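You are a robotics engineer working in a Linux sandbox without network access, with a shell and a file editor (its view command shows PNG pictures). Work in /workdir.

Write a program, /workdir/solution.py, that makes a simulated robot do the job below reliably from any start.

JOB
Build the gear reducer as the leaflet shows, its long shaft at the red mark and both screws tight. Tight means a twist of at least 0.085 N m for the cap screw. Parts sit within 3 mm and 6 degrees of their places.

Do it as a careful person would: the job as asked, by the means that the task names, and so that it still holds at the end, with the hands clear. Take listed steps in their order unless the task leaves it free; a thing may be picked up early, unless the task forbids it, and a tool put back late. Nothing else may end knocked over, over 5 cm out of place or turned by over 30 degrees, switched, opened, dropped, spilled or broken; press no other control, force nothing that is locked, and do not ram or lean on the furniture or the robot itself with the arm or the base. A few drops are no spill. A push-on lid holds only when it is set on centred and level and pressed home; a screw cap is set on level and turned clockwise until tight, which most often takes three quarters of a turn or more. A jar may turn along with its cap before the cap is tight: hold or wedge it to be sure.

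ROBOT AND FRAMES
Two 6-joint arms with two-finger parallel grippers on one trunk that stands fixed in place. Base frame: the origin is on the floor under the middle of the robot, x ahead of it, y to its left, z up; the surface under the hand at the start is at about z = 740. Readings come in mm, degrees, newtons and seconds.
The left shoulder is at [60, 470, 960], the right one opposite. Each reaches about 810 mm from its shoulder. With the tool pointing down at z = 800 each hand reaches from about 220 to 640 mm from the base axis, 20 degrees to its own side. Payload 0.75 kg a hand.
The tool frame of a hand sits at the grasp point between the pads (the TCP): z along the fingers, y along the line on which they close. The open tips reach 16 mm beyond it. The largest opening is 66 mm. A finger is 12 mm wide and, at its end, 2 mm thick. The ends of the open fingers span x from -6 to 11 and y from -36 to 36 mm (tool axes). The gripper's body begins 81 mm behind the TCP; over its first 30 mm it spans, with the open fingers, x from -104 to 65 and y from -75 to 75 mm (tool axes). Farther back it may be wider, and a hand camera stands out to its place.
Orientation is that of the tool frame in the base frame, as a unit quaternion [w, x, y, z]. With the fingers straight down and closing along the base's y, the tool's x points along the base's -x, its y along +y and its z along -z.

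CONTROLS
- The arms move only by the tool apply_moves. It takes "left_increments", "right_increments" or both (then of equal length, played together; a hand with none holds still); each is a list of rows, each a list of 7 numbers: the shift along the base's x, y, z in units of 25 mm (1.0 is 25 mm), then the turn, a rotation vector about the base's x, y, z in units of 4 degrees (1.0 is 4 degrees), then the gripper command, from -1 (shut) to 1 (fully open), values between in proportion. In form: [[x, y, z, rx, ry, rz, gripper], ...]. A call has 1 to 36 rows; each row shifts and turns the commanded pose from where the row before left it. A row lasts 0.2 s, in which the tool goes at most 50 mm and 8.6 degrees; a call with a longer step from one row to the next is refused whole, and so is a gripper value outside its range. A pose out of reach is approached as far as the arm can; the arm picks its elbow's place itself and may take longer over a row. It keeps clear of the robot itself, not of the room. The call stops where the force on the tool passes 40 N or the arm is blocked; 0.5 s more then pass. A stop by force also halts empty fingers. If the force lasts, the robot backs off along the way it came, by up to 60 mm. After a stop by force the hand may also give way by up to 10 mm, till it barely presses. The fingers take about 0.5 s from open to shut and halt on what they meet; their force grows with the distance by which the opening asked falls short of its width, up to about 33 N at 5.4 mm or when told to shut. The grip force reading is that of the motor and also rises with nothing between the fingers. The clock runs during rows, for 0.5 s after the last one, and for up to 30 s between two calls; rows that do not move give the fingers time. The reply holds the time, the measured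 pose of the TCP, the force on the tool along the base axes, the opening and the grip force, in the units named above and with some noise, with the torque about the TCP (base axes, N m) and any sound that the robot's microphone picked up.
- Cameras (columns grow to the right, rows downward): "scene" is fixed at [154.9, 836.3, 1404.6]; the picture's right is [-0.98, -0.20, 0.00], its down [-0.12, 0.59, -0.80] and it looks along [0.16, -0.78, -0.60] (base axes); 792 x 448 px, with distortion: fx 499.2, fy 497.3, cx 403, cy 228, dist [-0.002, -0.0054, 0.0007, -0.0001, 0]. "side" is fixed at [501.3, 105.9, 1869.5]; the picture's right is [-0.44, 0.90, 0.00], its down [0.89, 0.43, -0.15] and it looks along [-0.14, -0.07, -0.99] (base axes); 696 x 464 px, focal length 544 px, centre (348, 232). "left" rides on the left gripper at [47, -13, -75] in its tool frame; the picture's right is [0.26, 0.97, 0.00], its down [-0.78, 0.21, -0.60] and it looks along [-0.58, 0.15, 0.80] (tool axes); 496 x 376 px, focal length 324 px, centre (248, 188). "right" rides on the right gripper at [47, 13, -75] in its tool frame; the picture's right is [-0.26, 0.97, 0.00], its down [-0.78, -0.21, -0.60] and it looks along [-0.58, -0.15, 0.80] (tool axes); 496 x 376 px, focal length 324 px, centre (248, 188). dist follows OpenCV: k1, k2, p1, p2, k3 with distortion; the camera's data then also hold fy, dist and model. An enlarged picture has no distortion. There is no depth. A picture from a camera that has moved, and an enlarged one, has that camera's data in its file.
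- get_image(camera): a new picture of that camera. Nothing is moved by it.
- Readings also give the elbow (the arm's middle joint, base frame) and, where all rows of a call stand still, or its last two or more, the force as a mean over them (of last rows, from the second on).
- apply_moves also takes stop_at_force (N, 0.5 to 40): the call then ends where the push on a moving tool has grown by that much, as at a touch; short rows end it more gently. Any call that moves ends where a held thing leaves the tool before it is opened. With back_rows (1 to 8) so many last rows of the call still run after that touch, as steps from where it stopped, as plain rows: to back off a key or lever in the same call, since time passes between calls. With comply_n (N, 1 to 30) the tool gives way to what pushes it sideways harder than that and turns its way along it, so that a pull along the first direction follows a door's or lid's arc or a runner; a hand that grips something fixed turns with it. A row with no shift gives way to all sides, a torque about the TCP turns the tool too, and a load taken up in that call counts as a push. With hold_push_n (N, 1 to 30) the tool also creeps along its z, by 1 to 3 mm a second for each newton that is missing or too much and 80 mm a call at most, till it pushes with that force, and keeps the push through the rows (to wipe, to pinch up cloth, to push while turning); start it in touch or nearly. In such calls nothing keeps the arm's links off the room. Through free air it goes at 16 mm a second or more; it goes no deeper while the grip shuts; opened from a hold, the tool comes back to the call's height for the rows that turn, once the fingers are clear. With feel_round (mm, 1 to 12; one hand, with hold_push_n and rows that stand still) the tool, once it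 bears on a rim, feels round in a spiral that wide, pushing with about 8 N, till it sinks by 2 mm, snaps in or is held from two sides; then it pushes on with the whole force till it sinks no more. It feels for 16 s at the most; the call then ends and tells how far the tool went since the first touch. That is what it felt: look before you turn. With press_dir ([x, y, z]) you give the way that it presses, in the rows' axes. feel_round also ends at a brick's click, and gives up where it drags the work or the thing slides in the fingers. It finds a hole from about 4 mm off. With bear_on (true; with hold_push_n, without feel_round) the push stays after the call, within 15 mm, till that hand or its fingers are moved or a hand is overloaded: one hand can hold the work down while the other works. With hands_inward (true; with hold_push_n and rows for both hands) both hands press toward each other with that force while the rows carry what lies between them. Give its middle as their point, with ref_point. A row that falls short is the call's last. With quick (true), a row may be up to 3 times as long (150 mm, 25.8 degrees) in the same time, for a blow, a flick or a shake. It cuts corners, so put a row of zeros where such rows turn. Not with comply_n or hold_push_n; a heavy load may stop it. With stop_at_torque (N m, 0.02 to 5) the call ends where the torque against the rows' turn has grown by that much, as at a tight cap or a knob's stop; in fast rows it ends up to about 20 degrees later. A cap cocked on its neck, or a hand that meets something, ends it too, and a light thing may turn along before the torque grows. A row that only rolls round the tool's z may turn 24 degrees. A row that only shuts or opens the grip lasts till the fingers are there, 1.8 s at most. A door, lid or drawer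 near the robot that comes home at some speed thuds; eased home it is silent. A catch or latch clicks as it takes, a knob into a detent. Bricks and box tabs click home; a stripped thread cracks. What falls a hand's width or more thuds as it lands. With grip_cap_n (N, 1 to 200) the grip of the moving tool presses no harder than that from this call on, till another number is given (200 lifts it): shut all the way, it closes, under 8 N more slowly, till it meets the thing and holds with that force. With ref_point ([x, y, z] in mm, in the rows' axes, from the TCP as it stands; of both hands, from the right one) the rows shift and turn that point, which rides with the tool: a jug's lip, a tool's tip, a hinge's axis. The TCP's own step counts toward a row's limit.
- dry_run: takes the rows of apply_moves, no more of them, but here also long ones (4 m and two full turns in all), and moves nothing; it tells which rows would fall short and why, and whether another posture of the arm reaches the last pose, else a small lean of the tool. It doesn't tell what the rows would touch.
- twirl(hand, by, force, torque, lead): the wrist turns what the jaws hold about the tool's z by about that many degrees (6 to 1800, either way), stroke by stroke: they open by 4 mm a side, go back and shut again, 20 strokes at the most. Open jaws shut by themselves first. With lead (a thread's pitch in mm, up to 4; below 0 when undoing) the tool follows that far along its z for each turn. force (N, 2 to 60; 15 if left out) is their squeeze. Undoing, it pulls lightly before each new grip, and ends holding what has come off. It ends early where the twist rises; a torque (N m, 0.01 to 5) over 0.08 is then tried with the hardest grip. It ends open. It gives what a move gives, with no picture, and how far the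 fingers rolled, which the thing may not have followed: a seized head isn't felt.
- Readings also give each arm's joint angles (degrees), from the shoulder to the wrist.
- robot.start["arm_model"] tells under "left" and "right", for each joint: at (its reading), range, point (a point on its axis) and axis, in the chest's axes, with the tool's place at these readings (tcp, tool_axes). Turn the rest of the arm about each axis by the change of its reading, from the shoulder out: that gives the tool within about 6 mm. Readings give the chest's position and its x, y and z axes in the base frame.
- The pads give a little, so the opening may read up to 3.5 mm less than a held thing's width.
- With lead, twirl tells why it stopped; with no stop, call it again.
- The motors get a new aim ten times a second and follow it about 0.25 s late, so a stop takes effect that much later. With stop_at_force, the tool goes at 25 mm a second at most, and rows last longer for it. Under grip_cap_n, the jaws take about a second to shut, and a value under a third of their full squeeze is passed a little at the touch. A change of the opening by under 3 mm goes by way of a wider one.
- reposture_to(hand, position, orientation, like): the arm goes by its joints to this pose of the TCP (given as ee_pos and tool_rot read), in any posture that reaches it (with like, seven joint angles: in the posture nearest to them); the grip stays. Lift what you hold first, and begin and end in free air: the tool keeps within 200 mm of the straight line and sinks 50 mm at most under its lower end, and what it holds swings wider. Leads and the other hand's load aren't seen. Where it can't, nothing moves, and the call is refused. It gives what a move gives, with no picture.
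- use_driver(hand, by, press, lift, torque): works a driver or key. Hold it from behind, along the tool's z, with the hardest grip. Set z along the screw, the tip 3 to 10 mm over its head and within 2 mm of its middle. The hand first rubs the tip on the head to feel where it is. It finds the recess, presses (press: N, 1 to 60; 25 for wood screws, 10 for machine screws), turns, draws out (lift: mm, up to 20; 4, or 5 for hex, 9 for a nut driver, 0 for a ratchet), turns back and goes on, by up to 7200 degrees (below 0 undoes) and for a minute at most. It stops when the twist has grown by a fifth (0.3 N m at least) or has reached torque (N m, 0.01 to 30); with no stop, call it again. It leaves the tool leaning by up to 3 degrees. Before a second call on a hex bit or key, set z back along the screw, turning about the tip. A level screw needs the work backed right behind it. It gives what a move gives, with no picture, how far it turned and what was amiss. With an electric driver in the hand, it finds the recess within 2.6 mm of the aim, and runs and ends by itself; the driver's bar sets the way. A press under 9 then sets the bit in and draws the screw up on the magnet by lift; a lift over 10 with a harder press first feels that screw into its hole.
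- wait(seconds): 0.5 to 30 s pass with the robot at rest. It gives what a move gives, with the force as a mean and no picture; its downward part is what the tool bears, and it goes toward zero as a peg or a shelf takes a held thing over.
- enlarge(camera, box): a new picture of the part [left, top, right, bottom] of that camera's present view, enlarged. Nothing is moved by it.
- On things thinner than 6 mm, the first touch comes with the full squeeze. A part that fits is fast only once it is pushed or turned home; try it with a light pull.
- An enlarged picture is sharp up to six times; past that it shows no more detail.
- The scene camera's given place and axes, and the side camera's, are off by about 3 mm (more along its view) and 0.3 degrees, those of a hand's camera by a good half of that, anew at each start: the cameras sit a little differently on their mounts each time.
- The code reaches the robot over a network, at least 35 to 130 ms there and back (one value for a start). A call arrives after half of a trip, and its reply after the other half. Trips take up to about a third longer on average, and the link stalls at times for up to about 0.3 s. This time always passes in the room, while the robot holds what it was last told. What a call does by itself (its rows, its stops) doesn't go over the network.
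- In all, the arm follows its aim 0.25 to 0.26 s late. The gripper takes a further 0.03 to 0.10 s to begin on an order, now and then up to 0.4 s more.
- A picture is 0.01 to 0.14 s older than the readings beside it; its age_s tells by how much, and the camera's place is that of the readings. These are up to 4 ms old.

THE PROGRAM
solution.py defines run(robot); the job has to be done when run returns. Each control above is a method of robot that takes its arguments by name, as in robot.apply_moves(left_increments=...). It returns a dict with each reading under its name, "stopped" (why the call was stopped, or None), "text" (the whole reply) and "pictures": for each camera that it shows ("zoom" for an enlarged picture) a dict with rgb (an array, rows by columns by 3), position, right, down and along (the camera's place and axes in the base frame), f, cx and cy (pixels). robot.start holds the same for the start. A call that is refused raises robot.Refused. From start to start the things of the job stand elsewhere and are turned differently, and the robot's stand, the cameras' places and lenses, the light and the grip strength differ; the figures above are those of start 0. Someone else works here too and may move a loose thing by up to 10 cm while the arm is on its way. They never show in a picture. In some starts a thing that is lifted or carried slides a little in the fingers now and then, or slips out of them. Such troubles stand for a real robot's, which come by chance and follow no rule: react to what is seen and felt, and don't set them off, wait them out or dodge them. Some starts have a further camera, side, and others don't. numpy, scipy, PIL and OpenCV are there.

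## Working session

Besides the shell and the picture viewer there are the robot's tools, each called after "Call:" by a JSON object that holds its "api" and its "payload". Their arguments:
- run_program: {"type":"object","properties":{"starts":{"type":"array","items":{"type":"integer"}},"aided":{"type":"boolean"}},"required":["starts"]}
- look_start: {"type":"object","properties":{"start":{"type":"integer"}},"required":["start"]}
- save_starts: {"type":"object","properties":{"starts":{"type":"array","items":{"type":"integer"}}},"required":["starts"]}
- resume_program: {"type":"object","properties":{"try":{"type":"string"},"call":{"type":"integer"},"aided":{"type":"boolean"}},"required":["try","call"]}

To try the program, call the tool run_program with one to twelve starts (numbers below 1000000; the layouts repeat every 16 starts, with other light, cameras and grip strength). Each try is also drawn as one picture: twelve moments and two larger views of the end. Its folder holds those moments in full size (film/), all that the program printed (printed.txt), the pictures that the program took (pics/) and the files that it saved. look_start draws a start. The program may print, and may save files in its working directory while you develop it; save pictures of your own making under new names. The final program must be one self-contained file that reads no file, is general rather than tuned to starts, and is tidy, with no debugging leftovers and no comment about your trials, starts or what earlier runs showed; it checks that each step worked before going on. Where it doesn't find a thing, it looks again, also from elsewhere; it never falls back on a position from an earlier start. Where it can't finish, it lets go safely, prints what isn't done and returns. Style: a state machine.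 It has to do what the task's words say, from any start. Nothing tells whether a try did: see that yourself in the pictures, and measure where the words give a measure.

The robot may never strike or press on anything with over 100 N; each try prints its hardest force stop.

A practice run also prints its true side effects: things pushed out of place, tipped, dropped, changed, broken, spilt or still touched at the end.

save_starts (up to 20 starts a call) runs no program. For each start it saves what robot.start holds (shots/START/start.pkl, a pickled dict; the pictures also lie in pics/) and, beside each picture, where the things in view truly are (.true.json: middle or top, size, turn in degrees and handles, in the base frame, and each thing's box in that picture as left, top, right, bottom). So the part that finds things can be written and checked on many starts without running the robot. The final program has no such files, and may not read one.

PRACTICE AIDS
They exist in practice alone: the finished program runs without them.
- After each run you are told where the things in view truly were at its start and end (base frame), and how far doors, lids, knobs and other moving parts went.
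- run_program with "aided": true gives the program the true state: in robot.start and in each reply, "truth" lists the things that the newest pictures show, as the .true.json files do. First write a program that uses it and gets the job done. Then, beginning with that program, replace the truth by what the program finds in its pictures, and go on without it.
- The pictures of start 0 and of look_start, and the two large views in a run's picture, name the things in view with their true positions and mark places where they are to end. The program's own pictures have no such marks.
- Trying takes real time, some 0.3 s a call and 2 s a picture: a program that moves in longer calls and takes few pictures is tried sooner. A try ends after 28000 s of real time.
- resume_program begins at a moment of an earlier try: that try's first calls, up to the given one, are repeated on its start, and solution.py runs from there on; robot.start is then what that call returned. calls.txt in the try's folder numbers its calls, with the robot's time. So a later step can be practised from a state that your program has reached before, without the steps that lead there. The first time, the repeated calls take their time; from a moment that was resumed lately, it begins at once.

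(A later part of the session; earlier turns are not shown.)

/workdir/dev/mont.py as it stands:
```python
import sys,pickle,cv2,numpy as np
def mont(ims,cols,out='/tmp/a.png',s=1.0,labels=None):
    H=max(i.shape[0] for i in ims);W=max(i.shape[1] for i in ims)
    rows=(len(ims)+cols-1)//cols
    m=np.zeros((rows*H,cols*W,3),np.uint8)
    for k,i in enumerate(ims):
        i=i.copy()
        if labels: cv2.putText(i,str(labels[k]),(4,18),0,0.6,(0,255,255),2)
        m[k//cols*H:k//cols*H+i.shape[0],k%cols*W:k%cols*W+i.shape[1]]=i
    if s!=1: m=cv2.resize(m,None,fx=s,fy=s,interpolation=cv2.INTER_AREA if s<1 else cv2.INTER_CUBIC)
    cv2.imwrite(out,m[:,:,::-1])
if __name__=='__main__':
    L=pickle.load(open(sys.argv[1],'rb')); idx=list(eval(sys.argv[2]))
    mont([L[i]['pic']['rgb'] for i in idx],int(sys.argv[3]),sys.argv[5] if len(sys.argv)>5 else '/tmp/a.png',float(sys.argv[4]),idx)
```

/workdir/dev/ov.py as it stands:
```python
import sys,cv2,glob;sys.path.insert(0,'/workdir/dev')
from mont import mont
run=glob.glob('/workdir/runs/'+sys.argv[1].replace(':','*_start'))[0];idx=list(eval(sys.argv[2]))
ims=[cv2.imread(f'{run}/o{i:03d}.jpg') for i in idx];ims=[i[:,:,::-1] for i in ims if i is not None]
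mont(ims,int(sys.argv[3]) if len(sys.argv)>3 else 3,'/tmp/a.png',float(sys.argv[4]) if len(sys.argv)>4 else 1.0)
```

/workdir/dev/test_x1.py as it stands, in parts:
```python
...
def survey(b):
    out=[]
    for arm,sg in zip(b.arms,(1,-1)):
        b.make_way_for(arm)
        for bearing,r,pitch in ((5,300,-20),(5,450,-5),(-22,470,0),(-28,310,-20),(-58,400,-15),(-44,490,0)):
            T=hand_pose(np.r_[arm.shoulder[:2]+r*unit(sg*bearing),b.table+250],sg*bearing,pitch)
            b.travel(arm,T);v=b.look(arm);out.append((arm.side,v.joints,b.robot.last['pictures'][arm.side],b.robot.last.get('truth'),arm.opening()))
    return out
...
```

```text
   straight [ 0.05 -0.04  0.08 -1.33  0.14  8.47] [ 0.11 -0.29  0.09  1.89 -1.3   8.85] [-8.7  5.4  3.8]
   felt [-0.47 -1.09  0.42 -1.36 -0.35  4.06] stopped in row 3 (left hand): it sank and bears again, or is held from two sides; the commanded pose is now the measured one 1.0]]|stopped in row 3 (left hand): it sank and bears again, or is held from two sides; the commanded pose is now the measured one
RESULT bearing feel 10.0 in 4.06 [-0.23 -0.21  0.31  0.15  0.1   3.95] 23.6
 trial tilt [ 0.03  0.26 -0.44]
   tilt [-0.9   0.43] [-3.77 -8.07 -0.07  2.55 -0.82  8.05] [-2.3  1.7  3.3] [-3.69 -8.21  0.06 -1.22  1.65  7.34] [ 5.1 -4.4 -2.4] [-0.07 -0.28 -0.11 -0.97  1.03  5.25] [-4.2  3.4 -0.1]
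RESULT bearing tilt 10.0 in 5.25 [ 0.07 -0.19 -0.55  0.7   0.64  3.97] 15.0
held 0.65 67 [-2.52 -2.95  0.    0.36 -0.33  0.18] [o14]
base 0.71 84 [-0.64  0.52  0.01  0.18 -0.26  0.5 ] [o15]
 trial feel [ 0.67  0.43 -0.61]
   straight [-0.14 -0.05 -0.01  0.91 -0.37 13.76] [ 0.09  0.37 -0.12 -1.44  0.51  3.91] [-5.5  4.8  1.2]
RESULT bearing feel 10.0 in 3.91 [-0.02 -0.08 -0.87  1.15  0.42  3.56] 9.0
 trial tilt [1.13 0.56 0.2 ]
   tilt [-0.9   0.44] [-3.88 -8.36 -0.17  4.15 -1.51 10.14] [-3.9  3.8  1. ] [-3.91 -7.99  0.08 -2.1   0.62  7.65] [ 4.4 -4.2 -2.3] [-0.39 -0.91  0.18  0.84  0.09  9.25] [-4.3  3.1  1.6]
RESULT bearing tilt 10.0 OUT 9.25 [-0.39 -0.91  0.38  1.97  0.66  9.25] 11.0
 trial feel [-0.04 -0.63  0.41]
   straight [ 0.    0.18 -0.01  0.28 -0.33 11.29] [-0.22 -0.24 -0.    0.96 -0.43  8.53] [ 1.6 -2.3 10.2]
   felt [-0.11 -1.34 -0.46 -0.73  2.01  3.82] stopped in row 3 (left hand): it sank and bears again, or is held from two sides; the commanded pose is now the measured one 1.0]]|stopped in row 3 (left hand): it sank and bears again, or is held from two sides; the commanded pose is now the measured one
RESULT bearing feel 10.0 in 3.82 [ 0.14  0.26  0.41 -0.36  0.51  3.6 ] 19.4
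held 0.7 71 [-6.26 -4.98  0.    0.71 -0.94  0.41] [o16]
base 0.73 83 [ 0.06  0.33  0.17 -0.   -0.17  0.09] [o17]
   tilt [-0.9   0.43] [-3.79 -8.13 -0.09  2.9  -1.67  9.01] [-6.1  4.6  4.1] [-3.73 -8.39  0.02 -1.15  1.84  7.09] [ 4.5 -3.8 -3.2] [-0.2  -0.5  -0.09 -0.95  1.01  5.73] [-5.   4.   0.5]
check 0.76 82 [-0.24  0.22 59.64 -0.45 -0.37  0.82] 0.7 111 [o18] [([536.0, 123.0, 774.0], -14.0, 0)]

start 69: the program ran to its end; ended at 546 s after 252 calls; force stops 0; side effects: none; picture: runs/018_start69/film.png
truly, at the start (base frame, mm): reducer base middle [530.0, 35.0, 786.0], turned -75.0 degrees; flanged housing middle [357.0, 308.0, 751.0], turned 108.0 degrees; ball bearing middle [321.0, 77.0, 746.0], turned -121.0 degrees; long shaft middle [571.0, 291.0, 795.0], turned -87.0 degrees; flanged housing middle [457.0, 483.0, 750.0], turned -110.0 degrees; ball bearing middle [375.0, 429.0, 746.0], turned -164.0 degrees; short shaft middle [574.0, 231.0, 786.0], turned -87.0 degrees; flanged housing middle [383.0, 189.0, 751.0], turned -173.0 degrees; ball bearing middle [632.0, 317.0, 746.0], turned 17.0 degrees; stepped shaft middle [568.0, 351.0, 786.0], turned -87.0 degrees; small gear middle [505.0, -204.0, 751.0], turned -80.0 degrees; large gear middle [373.0, -221.0, 751.0], turned -50.0 degrees; small gear middle [504.0, -305.0, 751.0], turned -43.0 degrees; large gear middle [495.0, -507.0, 751.0], turned -58.0 degrees; bridge bar middle [397.0, 1.0, 757.0], turned -87.0 degrees; hand wheel middle [340.0, -327.0, 751.0], turned -91.0 degrees
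truly, at the end (base frame, mm): reducer base middle [530.0, 35.0, 786.0], turned -75.0 degrees; flanged housing middle [357.0, 308.0, 751.0], turned 108.0 degrees; ball bearing middle [514.0, 93.0, 774.0], turned -114.0 degrees; long shaft middle [571.0, 291.0, 795.0], turned -87.0 degrees; flanged housing middle [457.0, 483.0, 750.0], turned -110.0 degrees; ball bearing middle [375.0, 429.0, 746.0], turned -164.0 degrees; short shaft middle [574.0, 231.0, 786.0], turned -87.0 degrees; flanged housing middle [514.0, 94.0, 765.0], turned -165.0 degrees; ball bearing middle [632.0, 317.0, 746.0], turned 17.0 degrees; stepped shaft middle [568.0, 351.0, 786.0], turned -87.0 degrees; small gear middle [505.0, -204.0, 751.0], turned -80.0 degrees; large gear middle [373.0, -221.0, 751.0], turned -50.0 degrees; small gear middle [504.0, -305.0, 751.0], turned -43.0 degrees; large gear middle [495.0, -507.0, 751.0], turned -58.0 degrees; bridge bar middle [397.0, 1.0, 757.0], turned -87.0 degrees; hand wheel middle [340.0, -327.0, 751.0], turned -91.0 degrees
  6.96] [ 5.8 -4.7 -2.4] [ 0.32  0.21  0.01 -1.37 -1.33  4.65] [-6.2  5.  -0.2]
RESULT bearing tilt 10.0 in 4.65 [-0.16 -0.14  1.04  0.03  0.48  3.53] 14.2
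 trial feel [-0.8  -1.28  0.31]
   straight [ 0.09 -0.11  0.17 -0.49 -0.97  9.32] [ 0.11 -0.06 -0.28  1.7   1.1   8.42] [-7.   6.9  2.7]
   felt [ 0.77 -0.15  0.42  0.14 -0.44  3.71] stopped in row 3 (left hand): it sank and bears again, or is held from two sides; the commanded pose is now the measured one 1.0]]|stopped in row 3 (left hand): it sank and bears again, or is held from two sides; the commanded pose is now the measured one
RESULT bearing feel 10.0 in 3.71 [ 0.32 -0.12  0.48 -0.25 -0.79  3.71] 25.0
 trial tilt [ 0.78 -0.44 -0.02]
   tilt [-0.24 -0.97] [ 9.27 -2.23  0.08  0.99  5.07  9.18] [ 1.  -0.1  3.1] [ 8.78 -2.37  0.34 -0.9  -0.97  5.55] [ 6.3 -4.3 -2.2] [ 0.11  0.15  0.15 -1.84 -1.31  4.14] [-6.1  4.4 -0.1]
RESULT bearing tilt 10.0 in 4.14 [-0.26 -0.09  0.42 -0.24  0.01  3.63] 15.3
held 0.68 68 [ 1.5  -0.79  0.    0.07  0.16  0.14] [o14]
base 0.85 105 [-0.15  0.37  0.32  0.04  0.2   0.44] [o15]
 trial feel [-0.28  0.43 -0.13]
   straight [-0.21  0.    0.13 -0.24 -1.05 10.58] [-0.09  0.23  0.03 -1.22 -1.65  3.6 ] [-5.1  3.1  1.3]
RESULT bearing feel 10.0 in 3.6 [ 0.02  0.11 -0.1  -0.66  0.65  3.58] 10.3
 trial tilt [ 0.57  0.57 -0.05]
   tilt [-0.24 -0.97] [ 8.72 -2.04  0.14  0.14  3.19  9.73] [-5.9  3.6  2.1] [ 8.82 -2.17  0.11 -1.47 -0.83  6.52] [ 6.  -4.3 -2.9] [ 0.25  0.09  0.15 -0.96 -2.16  5.28] [-5.4  4.9 -0.2]
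RESULT bearing tilt 10.0 in 5.28 [0.14 0.22 0.01 0.11 0.2  3.69] 12.4
 trial feel [-0.32  0.89  0.14]
   straight [-0.33  0.    0.03  0.04  0.01 11.18] [ 0.71  0.08 -0.01  0.32  1.77  9.07] [ 3.2 -2.  10.9]
   felt [-0.09  0.21  0.13 -0.42 -0.42  3.7 ] stopped in row 3 (left hand): it sank and bears again, or is held from two sides; the commanded pose is now the measured one topped in row 3 (left hand): it sank and bears again, or is held from two sides; the commanded pose is now the measured one
RESULT bearing feel 10.0 in 3.7 [ 0.24  0.08  0.26 -0.75  0.78  3.28] 13.1
held 0.66 66 [ 1.33 -0.84 -0.    0.16  0.27 -0.02] [o16]
base 0.86 100 [-0.13 -0.1  -0.32 -0.23 -0.29  0.42] [o17]
   tilt [-0.24 -0.97] [ 8.89 -2.17  0.22  1.32  4.02  8.68] [-1.8  1.1 -0.1] [ 8.76 -2.42  0.43 -0.57 -1.57  6.16] [ 6.1 -6.1 -1.6] [ 0.22 -0.03  0.22 -0.49 -1.55  4.86] [-4.9  4.8  1. ]
check 0.65 70 [  0.55  -0.25 -40.25  -0.59  -0.55   0.72] 0.81 102 [o18] [([514.0, 93.0, 774.0], -114.0, 0)]

start 71: the program ran to its end; ended at 436 s after 215 calls; force stops 0; side effects: none; picture: runs/018_start71/film.png
truly, at the start (base frame, mm): reducer base middle [507.0, -132.0, 786.0], turned 90.0 degrees; flanged housing middle [267.0, 112.0, 751.0], turned 13.0 degrees; ball bearing middle [520.0, 127.0, 746.0], turned -33.0 degrees; long shaft middle [435.0, 177.0, 795.0], turned -84.0 degrees; flanged housing middle [420.0, 364.0, 750.0], turned -14.0 degrees; ball bearing middle [580.0, 66.0, 746.0], turned 87.0 degrees; short shaft middle [441.0, 117.0, 786.0], turned -84.0 degrees; flanged housing middle [239.0, 33.0, 751.0], turned -161.0 degrees; ball bearing middle [422.0, -9.0, 746.0], turned 74.0 degrees; stepped shaft middle [428.0, 236.0, 786.0], turned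 -84.0 degrees; small gear middle [441.0, -321.0, 751.0], turned -81.0 degrees; large gear middle [263.0, -368.0, 751.0], turned -144.0 degrees; small gear middle [371.0, -407.0, 751.0], turned -61.0 degrees; large gear middle [292.0, -540.0, 751.0], turned -99.0 degrees; bridge bar middle [327.0, -132.0, 757.0], turned -84.0 degrees; hand wheel middle [560.0, -388.0, 751.0], turned -27.0 degrees
truly, at the end (base frame, mm): reducer base middle [507.0, -132.0, 786.0], turned 90.0 degrees; flanged housing middle [267.0, 112.0, 751.0], turned 13.0 degrees; ball bearing middle [520.0, 127.0, 746.0], turned -33.0 degrees; long shaft middle [435.0, 177.0, 795.0], turned -84.0 degrees; flanged housing middle [420.0, 364.0, 750.0], turned -14.0 degrees; ball bearing middle [580.0, 66.0, 746.0], turned 87.0 degrees; short shaft middle [441.0, 117.0, 786.0], turned -84.0 degrees; flanged housing middle [507.0, -192.0, 765.0], turned -180.0 degrees; ball bearing middle [507.0, -192.0, 774.0], turned 31.0 degrees; stepped shaft middle [428.0, 236.0, 786.0], turned -84.0 degrees; small gear middle [441.0, -321.0, 751.0], turned -81.0 degrees; large gear middle [263.0, -368.0, 751.0], turned -144.0 degrees; small gear middle [371.0, -407.0, 751.0], turned -61.0 degrees; large gear middle [292.0, -540.0, 751.0], turned -99.0 degrees; bridge bar middle [327.0, -132.0, 757.0], turned -84.0 degrees; hand wheel middle [560.0, -388.0, 751.0], turned -27.0 degrees
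34  4.9 ] [ 4.9  3.6 -2.4] [-0.21  0.28  0.13 -0.53  0.86  0.38] [-2.9 -1.8  2.1]
check 0.94 88 [-0.15  0.1  -0.11  0.3   0.32  0.45] 1.0 79 [o10] [([507.0, -192.0, 765.0], -180.0, 0)]
===== bearing right 1.95 10.0 340.0 280.0 146 305.4
inspect bearing 0.84 91 [ 0.06 -0.09  0.   -0.36  0.66  0.73] [o11]
grasp [ 0.18 -0.4  -0.87] open 24.9
held 0.88 90 [ 1.11 -1.24  0.   -0.09  0.36  0.72] [o12]
base 0.64 77 [ 0.21 -0.53  0.31 -0.69 -0.3   0.84] [o13]
 trial tilt [ 0.04  0.41 -0.03]
   tilt [-1.   -0.02] [ 0.12 -9.   -0.02  3.95  0.01  8.86] [-4.8 -2.7  1.1] [ 0.17 -8.9  -0.02 -1.67 -0.16  6.46] [ 4.4  3.8 -2.5] [-0.03 -0.13  0.02 -1.28 -0.08  5.62] [-4.4 -2.7  0.2]
RESULT bearing tilt 10.0 in 5.62 [-0.04  0.13  0.09  1.33  0.35  3.23] 12.5
 trial feel [-0.07  0.4   0.15]
   straight [ 0.02 -0.02 -0.05 -0.46 -0.13 10.73] [-0.04 -0.12  0.06  0.82 -0.23  4.62] [-3.7 -3.6  0.4]
RESULT bearing feel 10.0 in 4.62 [-0.02 -0.38 -0.01  1.33  0.37  3.11] 7.9
 trial tilt [ 0.28 -1.14 -0.17]
   tilt [-1.   -0.02] [-0.02 -9.05  0.23  3.66  0.03  9.16] [-0.6 -0.5  3.3] [ 0.35 -9.11  0.02 -1.56  0.73  7.27] [ 4.5  3.6 -3.6] [ 0.04 -0.54  0.17 -1.4   0.82  6.01] [-4.2 -2.2  1.4]
RESULT bearing tilt 10.0 in 6.01 [-0.02 -0.38 -0.01  0.78 -0.35  3.31] 12.5
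held 0.9 92 [-0.38  0.06  0.   -0.03 -0.1  -0.  ] [o14]
base 0.93 112 [ 0.34 -0.03 -0.54  0.52 -0.97  0.35] [o15]
 trial feel [-0.25  0.59  0.01]
   straight [ 0.01  0.25 -0.13 -0.33 -0.33 10.94] [-0.21  0.09  0.1  -0.73 -0.65  3.83] [-1.   0.1  0. ]
RESULT bearing feel 10.0 in 3.83 [-0.06  0.15  0.12  0.17  0.01  3.23] 7.5
 trial tilt [-0.32  0.3   0.1 ]
   tilt [-1.   -0.02] [ 0.19 -9.03  0.09  3.7  -0.04  8.66] [-5.4 -2.8  3.1] [-0.02 -9.21 -0.02 -1.65 -0.05  6.57] [ 5.7  2.9 -2.7] [ 0.29 -0.14  0.29 -1.69 -0.29  4.73] [-3.  -2.9  0.6]
RESULT bearing tilt 10.0 in 4.73 [-0.   -0.01  0.13  0.37  0.07  3.22] 12.3
 trial feel [-0.91  0.43 -0.13]
   straight [-0.05  0.14  0.13 -0.21 -0.42 11.53] [-0.06  0.15  0.25  0.16 -0.21  5.53] [ 0.4 -0.3  1.2]
RESULT bearing feel 10.0 in 5.53 [ 0.07 -0.42 -0.08 -0.09  0.59  2.91] 6.7
held 0.83 85 [-0.46 -0.24 -0.    0.06 -0.11  0.01] [o16]
base 0.79 95 [ 0.16 -0.35  0.42 -0.36  0.74  0.88] [o17]
   tilt [-1.   -0.02] [ 0.25 -9.26  0.21  4.86  0.43  9.19] [-0.6  0.1  5.7] [ 0.06 -8.92 -0.16 -1.01 -0.1   6.08] [ 2.9  2.3 -2.6] [ 0.02 -0.08 -0.07 -1.34  0.44  3.45] [-4.1 -1.5  0.7]
check 0.69 74 [ -0.27  -0.08 -59.73  -0.15   0.72   0.35] 0.75 114 [o18] [([507.0, -192.0, 774.0], 31.0, 0)]

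start 73: the program ran to its end; ended at 573 s after 254 calls; force stops 0; side effects: none; picture: runs/018_start73/film.png
truly, at the start (base frame, mm): reducer base middle [459.0, -141.0, 786.0], turned 59.0 degrees; flanged housing middle [303.0, 105.0, 751.0], turned -139.0 degrees; ball bearing middle [272.0, 307.0, 746.0], turned 7.0 degrees; long shaft middle [498.0, 131.0, 795.0], turned -83.0 degrees; flanged housing middle [259.0, 198.0, 750.0], turned 1.0 degrees; ball bearing middle [570.0, 146.0, 746.0], turned -159.0 degrees; short shaft middle [506.0, 71.0, 786.0], turned -83.0 degrees; flanged housing middle [268.0, 12.0, 751.0], turned -15.0 degrees; ball bearing middle [410.0, 299.0, 746.0], turned -70.0 degrees; stepped shaft middle [490.0, 190.0, 786.0], turned -83.0 degrees; small gear middle [406.0, -365.0, 751.0], turned -57.0 degrees; large gear middle [277.0, -370.0, 751.0], turned -66.0 degrees; small gear middle [368.0, -468.0, 751.0], turned -102.0 degrees; large gear middle [261.0, -565.0, 751.0], turned -58.0 degrees; bridge bar middle [258.0, -169.0, 757.0], turned -95.0 degrees; hand wheel middle [445.0, -510.0, 751.0], turned -162.0 degrees
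truly, at the end (base frame, mm): reducer base middle [459.0, -141.0, 786.0], turned 59.0 degrees; flanged housing middle [303.0, 105.0, 751.0], turned -139.0 degrees; ball bearing middle [272.0, 307.0, 746.0], turned 7.0 degrees; long shaft middle [498.0, 131.0, 795.0], turned -83.0 degrees; flanged housing middle [259.0, 198.0, 750.0], turned 1.0 degrees; ball bearing middle [570.0, 146.0, 746.0], turned -159.0 degrees; short shaft middle [506.0, 71.0, 786.0], turned -83.0 degrees; flanged housing middle [490.0, -89.0, 765.0], turned -31.0 degrees; ball bearing middle [490.0, -89.0, 774.0], turned -152.0 degrees; stepped shaft middle [490.0, 190.0, 786.0], turned -83.0 degrees; small gear middle [406.0, -365.0, 751.0], turned -57.0 degrees; large gear middle [277.0, -370.0, 751.0], turned -66.0 degrees; small gear middle [368.0, -468.0, 751.0], turned -102.0 degrees; large gear middle [261.0, -565.0, 751.0], turned -58.0 degrees; bridge bar middle [258.0, -169.0, 757.0], turned -95.0 degrees; hand wheel middle [445.0, -510.0, 751.0], turned -162.0 degrees
7.22] [ 6.  -6.6 -2.5] [ 0.75 -0.08  0.11  0.36  1.32  9.99] [-4.1  4.8  2.2]
RESULT bearing tilt 35.0 OUT 9.99 [ 0.75 -0.08 -0.   -0.51  1.94  9.99] 16.4
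 trial feel [ 0.24  0.27 -0.58]
   straight [-0.61 -0.01  0.05  0.46 -1.24  9.2 ] [ 0.44 -0.21  0.16  0.75 -0.06  5.15] [-1.   0.9  1.6]
RESULT bearing feel 35.0 in 5.15 [ 0.19 -0.07 -0.43  0.08  0.84  4.87] 11.0
 trial tilt [ 0.4  -0.77 -0.37]
   tilt [ 0.34 -0.94] [ 9.12  3.09  0.07 -1.87  6.13 12.05] [-1.7  2.1  2.8] [ 8.66  3.24  0.03  0.67 -0.47  7.76] [ 6.1 -5.9 -3. ] [ 0.58 -0.02 -0.31  0.54 -0.58  6.27] [-2.2  2.6  0.2]
RESULT bearing tilt 35.0 in 6.27 [ 0.79 -0.12 -0.34  0.3   0.64  5.06] 14.4
held 0.71 72 [-2.08  0.02 -0.   -0.08 -0.38 -2.21] [o14]
base 0.74 75 [ 0.43 -0.59  0.7   0.17  0.67  1.13] [o15]
 trial feel [ 0.89 -1.29 -0.48]
   straight [-0.06  0.07 -0.05  0.89  0.33 10.95] [ 0.64 -0.03 -0.03  1.    1.9  10.32] [-3.7  5.3  5.1]
   felt [ 1.46  0.03  0.08 -1.08  1.51  3.27] stopped in row 3 (left hand): it sank and bears again, or is held from two sides; the commanded pose is now the measured one topped in row 3 (left hand): it sank and bears again, or is held from two sides; the commanded pose is now the measured one
RESULT bearing feel 35.0 in 3.27 [ 0.75 -0.06 -0.28  0.12  1.09  2.86] 14.3
 trial tilt [-0.67  1.12  0.28]
   tilt [ 0.34 -0.94] [ 8.83  3.09 -0.13 -2.64  4.58 10.34] [-2.4  2.4  2.4] [ 8.49  3.02 -0.08  0.35 -1.64  6.03] [ 5.8 -5.8 -3.9] [ 0.89 -0.06 -0.15  1.56  1.51 10.07] [-4.9  4.7  3.3]
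RESULT bearing tilt 35.0 OUT 10.07 [ 0.89 -0.06  0.12  0.88  2.64 10.07] 13.5
 trial feel [-0.13  1.45 -0.23]
   straight [ 0.1  -0.2   0.09  0.54  0.31 12.01] [ 0.54 -0.18  0.07 -0.57  1.24  9.31] [-7.1  9.8  5.8]
   felt [ 0.61  0.08  0.18 -0.06 -0.24  3.61] stopped in row 3 (left hand): it sank and bears again, or is held from two sides; the commanded pose is now the measured one topped in row 3 (left hand): it sank and bears again, or is held from two sides; the commanded pose is now the measured one
RESULT bearing feel 35.0 in 3.61 [ 0.53  0.01 -0.05 -0.53  1.86  2.49] 14.1
held 0.69 70 [ 1.56  0.28 -0.   -0.07  0.32  0.08] [o16]
base 0.88 90 [ 0.08 -0.12 -0.24  0.22 -0.21  1.16] [o17]
   tilt [ 0.34 -0.94] [ 8.53  2.85  0.27 -0.69  3.17  8.63] [-5.7  6.6  3.6] [ 8.9   2.92  0.11  1.03 -1.55  6.84] [ 6.1 -6.5 -2.4] [ 0.   -0.24  0.01  1.18 -0.84  4.89] [-4.5  5.8  0.7]
check 0.63 59 [  0.14   0.69 139.25   0.21   0.6    0.12] 0.97 66 [o18] [([490.0, -89.0, 774.0], -152.0, 0)]

start 75: the program ran to its end; ended at 433 s after 190 calls; force stops 0; side effects: none; picture: runs/018_start75/film.png
truly, at the start (base frame, mm): reducer base middle [416.0, -136.0, 786.0], turned -90.0 degrees; flanged housing middle [499.0, 330.0, 751.0], turned -18.0 degrees; ball bearing middle [523.0, 49.0, 746.0], turned 12.0 degrees; long shaft middle [412.0, 139.0, 795.0], turned -110.0 degrees; flanged housing middle [245.0, 182.0, 750.0], turned -24.0 degrees; ball bearing middle [529.0, -15.0, 746.0], turned -60.0 degrees; short shaft middle [391.0, 83.0, 786.0], turned -110.0 degrees; flanged housing middle [588.0, 190.0, 751.0], turned 47.0 degrees; ball bearing middle [221.0, 44.0, 746.0], turned 177.0 degrees; stepped shaft middle [432.0, 196.0, 786.0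], turned -110.0 degrees; small gear middle [482.0, -339.0, 751.0], turned -46.0 degrees; large gear middle [261.0, -369.0, 751.0], turned -178.0 degrees; small gear middle [410.0, -435.0, 751.0], turned 24.0 degrees; large gear middle [316.0, -517.0, 751.0], turned 76.0 degrees; bridge bar middle [272.0, -148.0, 757.0], turned -103.0 degrees; hand wheel middle [469.0, -600.0, 751.0], turned -124.0 degrees
truly, at the end (base frame, mm): reducer base middle [416.0, -136.0, 786.0], turned -90.0 degrees; flanged housing middle [499.0, 330.0, 751.0], turned -18.0 degrees; ball bearing middle [523.0, 49.0, 746.0], turned 12.0 degrees; long shaft middle [412.0, 139.0, 795.0], turned -110.0 degrees; flanged housing middle [245.0, 182.0, 750.0], turned -24.0 degrees; ball bearing middle [529.0, -15.0, 746.0], turned -60.0 degrees; short shaft middle [391.0, 83.0, 786.0], turned -110.0 degrees; flanged housing middle [412.0, -75.0, 769.0], turned 2.0 degrees; ball bearing middle [221.0, 44.0, 746.0], turned 177.0 degrees; stepped shaft middle [432.0, 196.0, 786.0], turned -110.0 degrees; small gear middle [482.0, -339.0, 751.0], turned -46.0 degrees; large gear middle [261.0, -369.0, 751.0], turned -178.0 degrees; small gear middle [410.0, -435.0, 751.0], turned 24.0 degrees; large gear middle [316.0, -517.0, 751.0], turned 76.0 degrees; bridge bar middle [272.0, -148.0, 757.0], turned -103.0 degrees; hand wheel middle [469.0, -600.0, 751.0], turned -124.0 degrees
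.05] [ 6.3 -8.7 -1.5] [-0.67 -0.1   0.42 -0.24 -0.82  4.56] [-4.   3.8  6.1]
RESULT housing tilt 25.0 OUT 4.56 [-0.67 -0.1   0.17 -0.09 -0.97  4.56] 16.7
 trial feel [-0.47  0.79  0.38]
   straight [ 0.27  0.32 -0.1  -0.94  0.64  6.06] [-0.33 -0.12  0.47  1.01 -0.83  4.59] [-3.1  4.4  4.2]
   felt [-0.05  0.32 -0.93  1.45 -1.88  0.42] stopped in row 3 (left hand): it sank and bears again, or is held from two sides; the commanded pose is now the measured one .0001, 1.0]]|stopped in row 3 (left hand): it sank and bears again, or is held from two sides; the commanded pose is now the measured one
RESULT housing feel 25.0 in 0.42 [-0.42 -0.32  0.3   1.01 -0.46  0.99] 19.5
held 0.73 72 [ 0.08 -0.46  0.51  0.04  0.13  0.13] [o8]
base 0.73 81 [ 0.03 -0.04  0.02 -0.06 -0.32  0.57] [o9]
   tilt [-0.64  0.77] [-5.4  -4.29  0.21  2.45 -3.52  5.21] [0.6 0.2 3.4] [-5.57 -4.65  0.02  1.02  0.2   5.45] [ 8.  -8.7 -2.4] [-0.64 -0.37  0.38  0.01 -1.41  4.77] [-3.1  4.3  6.3]
   tilt [-0.64  0.77] [-5.04 -4.13  0.19  2.31 -2.76  5.09] [-0.9  2.1  4.8] [-5.39 -4.54 -0.24  0.69 -0.12  4.93] [ 7.3 -8.7 -4.5] [-0.73 -0.18  0.09  0.03 -1.34  4.65] [-6.   6.6  6.2]
   tilt [-0.64  0.77] [-5.23 -4.33  0.06  3.39 -3.85  5.4 ] [-4.6  5.8  0.5] [-5.83 -4.78 -0.21  0.95 -0.31  4.86] [  7.1 -10.   -3.2] [-0.65 -0.33 -0.21 -0.4  -1.61  4.85] [-4.7  6.5  4.8]
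   tilt [-0.64  0.77] [-4.98 -4.39  0.16  3.32 -2.55  5.81] [-2.2  2.   3.3] [-5.49 -4.8  -0.28  0.68 -0.28  4.95] [  9.  -10.7  -4.2] [-0.72 -0.45  0.4   1.35 -1.75  4.97] [-5.6  5.8  5.4]
   tilt [-0.64  0.77] [-5.47 -4.17  0.36  2.81 -4.05  5.3 ] [-0.6  2.6  1.8] [-5.4  -4.48  0.07  0.88 -0.42  5.33] [ 7.5 -9.4 -3.3] [-0.57 -0.06  0.65  0.59 -0.27  4.56] [-0.3 -0.6  4.6]
FAILED the blue housing hangs 5 mm above its place
check 0.26 17 [-1.59  1.33  5.74  0.15  0.56  2.73] 0.9 126 [o10] [([412.0, -75.0, 769.0], 2.0, 0)]
===== bearing right 0.42 0.0 260.0 140.0 178 407.8
inspect bearing 0.89 94 [-0.04  0.06 -0.    0.96  1.52  0.95] [o11]
grasp [  2.03 -10.16 -20.04] open 0.0
Traceback (most recent call last):
  File "solution.py", line 1257, in run
    do(b,S[k],8);do(b,S[k+3],6)
                 ~~^^^^^^^^^^^^
  File "solution.py", line 1241, in do
    hold(b,leg.arm,t,leg.take,leg.pitch);put(b,leg.arm,step,leg.put,leg.pitch,trials)
    ~~~~^^^^^^^^^^^^^^^^^^^^^^^^^^^^^^^^
  File "solution.py", line 1146, in hold
    if arm.opening()<3: raise Setback('empty')
                        ^^^^^^^^^^^^^^^^^^^^^^
<run_path>.Setback: empty
```

```bash
cd /workdir
grep -h RESULT runs/018*/printed.txt | awk '{k=$2" "$3" "$5; n[k]++; t[k]+=$NF} END{for(k in n) print k,n[k],t[k]/n[k]}' | sort; for s in 65 66 67 68 69 71 73 75; do echo -n "$s: "; grep -h "RESULT housing" runs/018_start$s/printed.txt | awk '{printf "%s(%s):%s ",substr($3,1,1),$4,$5}'; echo; done; grep -A3 "trial tilt" runs/018_start{66,65,71}/printed.txt | grep -B1 -A0 "RESULT housing tilt" | cut -d/ -f3- | cut -c12-210 | grep -v "^$"
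```

```text
bearing feel OUT 4 25.125
bearing feel in 17 12.3059
bearing tilt OUT 8 14.4
bearing tilt in 13 14.2385
housing feel OUT 6 24.9
housing feel in 26 20.5654
housing tilt OUT 26 14.2923
housing tilt in 6 15.65
65: t(30.0):OUT f(30.0):in t(30.0):OUT f(30.0):in t(30.0):OUT f(30.0):OUT t(30.0):OUT f(30.0):in 
66: t(0.0):OUT f(0.0):in t(0.0):OUT f(0.0):in t(0.0):in f(0.0):in t(0.0):OUT f(0.0):in 
67: t(25.0):OUT f(25.0):in t(25.0):OUT f(25.0):in t(25.0):OUT f(25.0):in t(25.0):OUT f(25.0):in 
68: t(10.0):OUT f(10.0):in t(10.0):in f(10.0):in t(10.0):in f(10.0):in t(10.0):OUT f(10.0):in 
69: t(10.0):OUT f(10.0):in t(10.0):OUT f(10.0):in t(10.0):OUT f(10.0):OUT t(10.0):OUT f(10.0):OUT 
71: t(5.0):OUT f(5.0):in t(5.0):OUT f(5.0):in t(5.0):in f(5.0):in t(5.0):OUT f(5.0):in 
73: t(10.0):OUT f(10.0):in t(10.0):in f(10.0):OUT t(10.0):in f(10.0):in t(10.0):OUT f(10.0):in 
75: t(25.0):OUT f(25.0):in t(25.0):OUT f(25.0):OUT t(25.0):OUT f(25.0):OUT t(25.0):OUT f(25.0):in 
-   tilt [ 0.64 -0.77] [ 4.76  4.1  -0.11 -1.78  2.79  3.96] [-3.6  3.1  2.3] [ 5.08  4.59  0.16 -0.08 -0.28  4.26] [ 5.4 -6.6 -1.2] [ 0.38  0.82  0.26 -2.06 -0.41  3.49] [-4.2  6.   6.9]
-RESULT housing tilt 0.0 OUT 3.49 [ 0.39  0.82  0.11 -1.63 -0.84  3.49] 11.5
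-   tilt [ 0.64 -0.77] [ 4.91  4.16 -0.03 -0.77  2.52  3.44] [-2.8  3.2  4. ] [ 5.5   4.65  0.13 -0.13 -1.68  4.22] [ 6.9 -6.9 -2.3] [0.24 0.51 0.13 0.62 0.13 3.27] [-4.1  5.3  6.8]
-RESULT housing tilt 0.0 OUT 3.27 [0.24 0.51 0.26 1.02 1.02 3.27] 15.5
-   tilt [ 0.64 -0.77] [ 4.97  4.05  0.01 -1.56  1.56  3.65] [-3.7  3.7  3.2] [ 5.36  4.37 -0.23 -0.66  0.15  3.57] [ 6.1 -5.8 -3.7] [ 0.15  0.32  0.27 -1.18 -0.57  2.82] [-4.5  4.6  5.5]
-RESULT housing tilt 0.0 in 2.82 [ 0.15  0.32  0.34 -0.8   0.54  0.62] 15.4
-   tilt [ 0.64 -0.77] [ 5.3   4.31  0.08 -3.05  2.88  4.08] [ 0.8 -0.3  2.5] [ 4.93  4.33  0.1  -0.33 -2.55  4.21] [ 3.6 -4.1 -2.3] [ 0.38  0.61  0.57 -1.79 -1.68  3.64] [-4.5  4.   6.3]
-RESULT housing tilt 0.0 OUT 3.64 [ 0.38  0.61  0.55 -1.72  0.29  3.64] 13.7
-   tilt [-0.64  0.77] [-4.93 -3.83 -0.05  1.72 -2.84  4.85] [-6.2  5.8  4.6] [-5.21 -4.08 -0.25  0.57  1.52  5.08] [ 8.2 -6.7 -2.4] [-0.02 -0.55 -0.12  2.09  1.62  4.8 ] [-4.1  4.9  5.4]
-RESULT housing tilt 30.0 OUT 4.8 [-0.02 -0.55  0.25  1.19  1.79  4.8 ] 13.0
-   tilt [-0.64  0.77] [-5.15 -4.71 -0.22  2.51 -3.13  7.23] [-2.3  1.5  5.4] [-5.13 -4.82 -0.69 -0.65  0.09  7.33] [ 5.6 -4.9 -0.4] [-0.9  -0.41  0.28 -0.46  1.23  3.54] [-4.1  4.7  2.2]
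-RESULT housing tilt 30.0 OUT 3.54 [-0.9  -0.41 -0.1  -0.39  1.37  3.54] 16.5
-   tilt [-0.64  0.77] [-5.33 -4.64 -0.3   2.76 -3.36  4.85] [ 1.1 -2.   6.6] [-5.3  -4.52 -0.51 -1.06 -0.01  4.63] [ 7.6 -6.8 -1.5] [-0.35 -0.6  -0.37  0.57  0.51  4.53] [-6.5  5.4  5.7]
-RESULT housing tilt 30.0 OUT 4.53 [-0.35 -0.6  -0.45  0.5   1.43  4.53] 16.7
-   tilt [-0.64  0.77] [-4.88 -4.29 -0.16  1.99 -1.8   5.07] [-5.7  4.9  6.1] [-5.1  -4.56 -0.09 -0.85  0.88  5.08] [ 5.5 -5.6  1.7] [ 0.14 -0.6  -0.16  1.11  1.06  4.4 ] [-4.9  4.9  8.7]
-RESULT housing tilt 30.0 OUT 4.4 [ 0.14 -0.6   0.14  1.56  1.46  4.4 ] 12.7
-   tilt [0.64 0.77] [-5.05  4.07 -0.1  -1.84 -2.71  4.1 ] [-0.5 -0.1  6.1] [-5.43  4.51  0.14 -0.84  0.31  4.21] [ 7.6  4.2 -2.3] [-0.49  0.6  -0.09 -2.62  1.18  4.08] [-4.9 -3.6  6.3]
-RESULT housing tilt 5.0 OUT 4.08 [-0.49  0.6  -0.12 -2.58  1.6   4.08] 12.6
-   tilt [0.64 0.77] [-4.86  4.16 -0.28 -4.22 -2.56  4.69] [-2.6 -1.9  1.2] [-5.25  4.6  -0.24 -1.72 -0.05  4.3 ] [ 6.2  3.6 -1.2] [-0.43  0.51  0.21 -2.53  0.66  3.98] [-5.6 -3.3  8. ]
-RESULT housing tilt 5.0 OUT 3.98 [-0.43  0.51  0.04 -2.25 -0.47  3.98] 12.1
-   tilt [0.64 0.77] [-5.05  4.45 -0.1  -3.19 -3.29  4.45] [-0.5  0.6  5.2] [-5.21  4.49 -0.1  -0.49  0.42  4.26] [ 6.   3.7 -0.4] [-0.27  0.74  0.18 -0.17  0.4   0.12] [-3.1 -2.7  2.6]
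-RESULT housing tilt 5.0 in 0.12 [-0.02  0.08  0.14 -1.38  0.21  0.25] 14.1
-   tilt [0.64 0.77] [-5.13  4.31 -0.16 -1.79 -3.19  4.33] [ 0.4 -0.2  6.4] [-5.42  4.54 -0.26 -0.91 -0.23  4.54] [ 5.9  4.3 -1.7] [-0.37  0.86 -0.4  -1.39  0.07  3.99] [-6.  -3.4  8.3]
-RESULT housing tilt 5.0 OUT 3.99 [-0.36  0.86 -0.69 -1.22  0.45  3.99] 16.6
```

```bash
cd /workdir; sed -n '4,52p' runs/018_start80/printed.txt | cut -c1-230; python3 dev/ov.py 018:80 "[12,13,14,15,16,17,18,19,20,21,30,33]" 4 0.7
```

```text
===== blue housing left 0.35 0.0 280.0 280.0 27 57.4
inspect blue housing 0.85 104 [-0.23  0.03  0.04 -0.02  0.61  0.47] [o1]
grasp [-0.3  -0.51 -0.23] open 36.0
held 0.77 79 [-0.71 -0.1   1.07  0.29 -0.76  0.06] [o2]
base 1.0 71 [ 0.02  0.19  0.07  0.25 -0.07  0.12] [o3]
   tilt [-0.64  0.77] [-5.09 -4.34 -0.06  2.65 -3.14  4.78] [-1.2  1.1  5.5] [-5.48 -4.62  0.23  0.42  0.07  4.34] [ 5.4 -4.9 -2.2] [-0.6  -0.61  0.01 -0.41  0.09  4.15] [-4.2  4.5  6.3]
   tilt [-0.64  0.77] [-4.88 -3.92 -0.14  1.57 -2.22  4.37] [-4.2  3.   2.2] [-5.18 -4.42  0.4   0.44 -0.19  3.39] [ 6.2 -6.6 -3.3] [-0.54 -0.52  0.42  0.32  0.14  0.63] [-3.3  4.6  3.6]
check 0.89 95 [-0.17 -0.21 -0.2  -0.35  0.25  0.58] 1.0 62 [o4] [([399.0, 108.0, 765.0], -2.0, 0)]
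===== bearing left 0.43 0.0 270.0 40.0 58 112.6
inspect bearing 0.66 71 [0.05 0.   0.   0.8  1.13 1.15] [o5]
grasp [ 0.1  -0.55  0.77] open 24.5
held 0.69 70 [-0.24  0.31  0.   -0.06 -0.49 -0.94] [o6]
base 0.69 77 [-0.18  0.09 -0.09 -0.46  0.47 -0.03] [o7]
   tilt [-0.11  0.99] [-8.98 -0.87 -0.13  0.29 -3.32  8.38] [-4.2  4.6  5.1] [-8.83 -0.9  -0.15 -0.07  1.66  6.23] [ 4.  -4.6 -2.4] [-0.22  0.03  0.15 -0.28  1.93  3.87] [-2.7  3.3  1. ]
check 0.68 73 [ -0.05  -0.65 130.27  -0.83  -0.81   0.92] 0.8 121 [o8] [([399.0, 108.0, 774.0], 38.0, 0)]
===== long shaft left 0.0 0.0 80.0 50.0 79 147.3
inspect long shaft 0.53 40 [ 1.32  0.57 -0.   -1.14 -5.2  -0.66] [o9]
grasp [-0.12 -0.14 -1.09] open 11.1
held 0.41 17 [ 0.22  0.06 -0.   -0.08  0.67 -0.61] [o10]
base 0.64 175 [ 0.29 -0.18  0.03 -0.39 -0.01  0.69] [o11]
FAILED the left hand was stopped on its way
check 0.47 27 [ -0.97   0.91 -29.93  -2.57   2.06  -0.28] 0.79 72 [o12] [([465.0, 107.0, 757.0], 83.0, 106)]
===== bridge bar left 0.48 0.0 0.0 0.0 98 178.8
inspect bridge bar 0.8 82 [ 0.03  0.04  0.22  0.68 -0.17  0.6 ] [o13]
grasp [ 0.92 -0.39 -0.41] open 27.6
held 0.83 80 [-0.78 -0.05 -0.42 -0.19 -0.08  0.3 ] [o14]
base 1.0 27 [ 0.02 -0.01 -0.04  0.6  -0.55  0.44] [o15]
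   straight [ 0.12 -0.11  0.19  0.54  0.1  35.19] [ 0.21 -0.35  0.15  0.36  0.01 28.01] [ 1.2 -0.7 -0.8]
   felt [ 0.78 -0.9  -0.25  1.52 -0.16  0.34] None .0001, 1.0]]|stops so far: 1, the hardest at 42 N
check 0.9 97 [ 0.02  0.41  0.8  -0.18 -1.47  2.18] 0.98 56 [o16] [([396.0, 47.0, 837.0], -92.0, 0)]
===== screw right 0.27 5.0 60.0 140.0 122 230.0
inspect screw 0.85 39 [-0.36  0.21 -0.   -0.43  0.24 -2.11] [o17]
grasp [-0.51 -0.76 -0.14] open 8.5
held 0.8 39 [-1.12  4.58  0.   -1.82  0.14 -0.23] [o18]
base 0.68 30 [ 0.96  1.4   0.94  0.18 -1.84  0.99] [o19]
hole 0.62 18 [ 3.61 -2.93  6.62] [o20]
   straight [ 0.22 -0.11  0.17  0.57  0.41 34.25] [ 0.41  0.02  0.25 -1.22  1.21 26.1 ] [1.3 1.  1.9]
   straight [-0.21  0.28  0.18 -2.39 -0.99 23.16] [ 0.11  0.08 -0.16 -1.69  0.53 13.09] [-2.9 -1.4  0.7]
   down [-0.29  0.22 -0.07 -0.87  0.09  4.71] [-2.1 -1.8 10.4]
  sunk [ 0.02  0.17  0.21 -0.73  0.38  4.66] [-0.8 -0.8  8.6]
check 0.83 38 [-1.26 -0.81 78.32 -1.86  0.28  3.11] 0.87 26 [o21] []
range [(np.float64(240.0), 0, np.float64(-70.31791796244897), np.float64(169.68208203755103)), (np.float64(230.0), 10, np.float64(-70.31791796244897), np.float64(169.68208203755103)), (np.float64(220.0), 20, np.float64(-70.3179179
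   seen 0.96 44 [-1.55 -0.32] level 109.11 [o22]
stroke 0 240.0 289.9 [0.71 0.81 1.13] [ 0.83 -0.16  1.16] [-0.53  0.89  0.46] 8.4 [2.8 1.9 0.7] [0.02, 0.1, 0.02] 0.06  .0001, 1.0]]
stops so far: 1, the hardest at 42 N
   seen 0.85 39 [0.05 0.06] level 108.62 [o23]
stroke 1 480.0 302.1 [-0.11  0.53  1.12] [-0.14  0.03  1.25] [-0.46 -0.05  0.44] 8.2 [ 2.2  2.4 -0.3] [0.04, 0.02, 0.05] 0.23  tops so far: 1, the hardest at 42 N
   seen 0.78 36 [0.04 0.06] level 107.8 [o24]
stroke 2 720.0 314.9 [ 0.54 -0.64  0.66] [ 0.47 -0.31  0.54] [-0.71  0.55 -0.05] 8.5 [ 3.4  4.3 -1.4] [-0.07, 0.08, 0.0] 0.06  tops so far: 1, the hardest at 42 N
```

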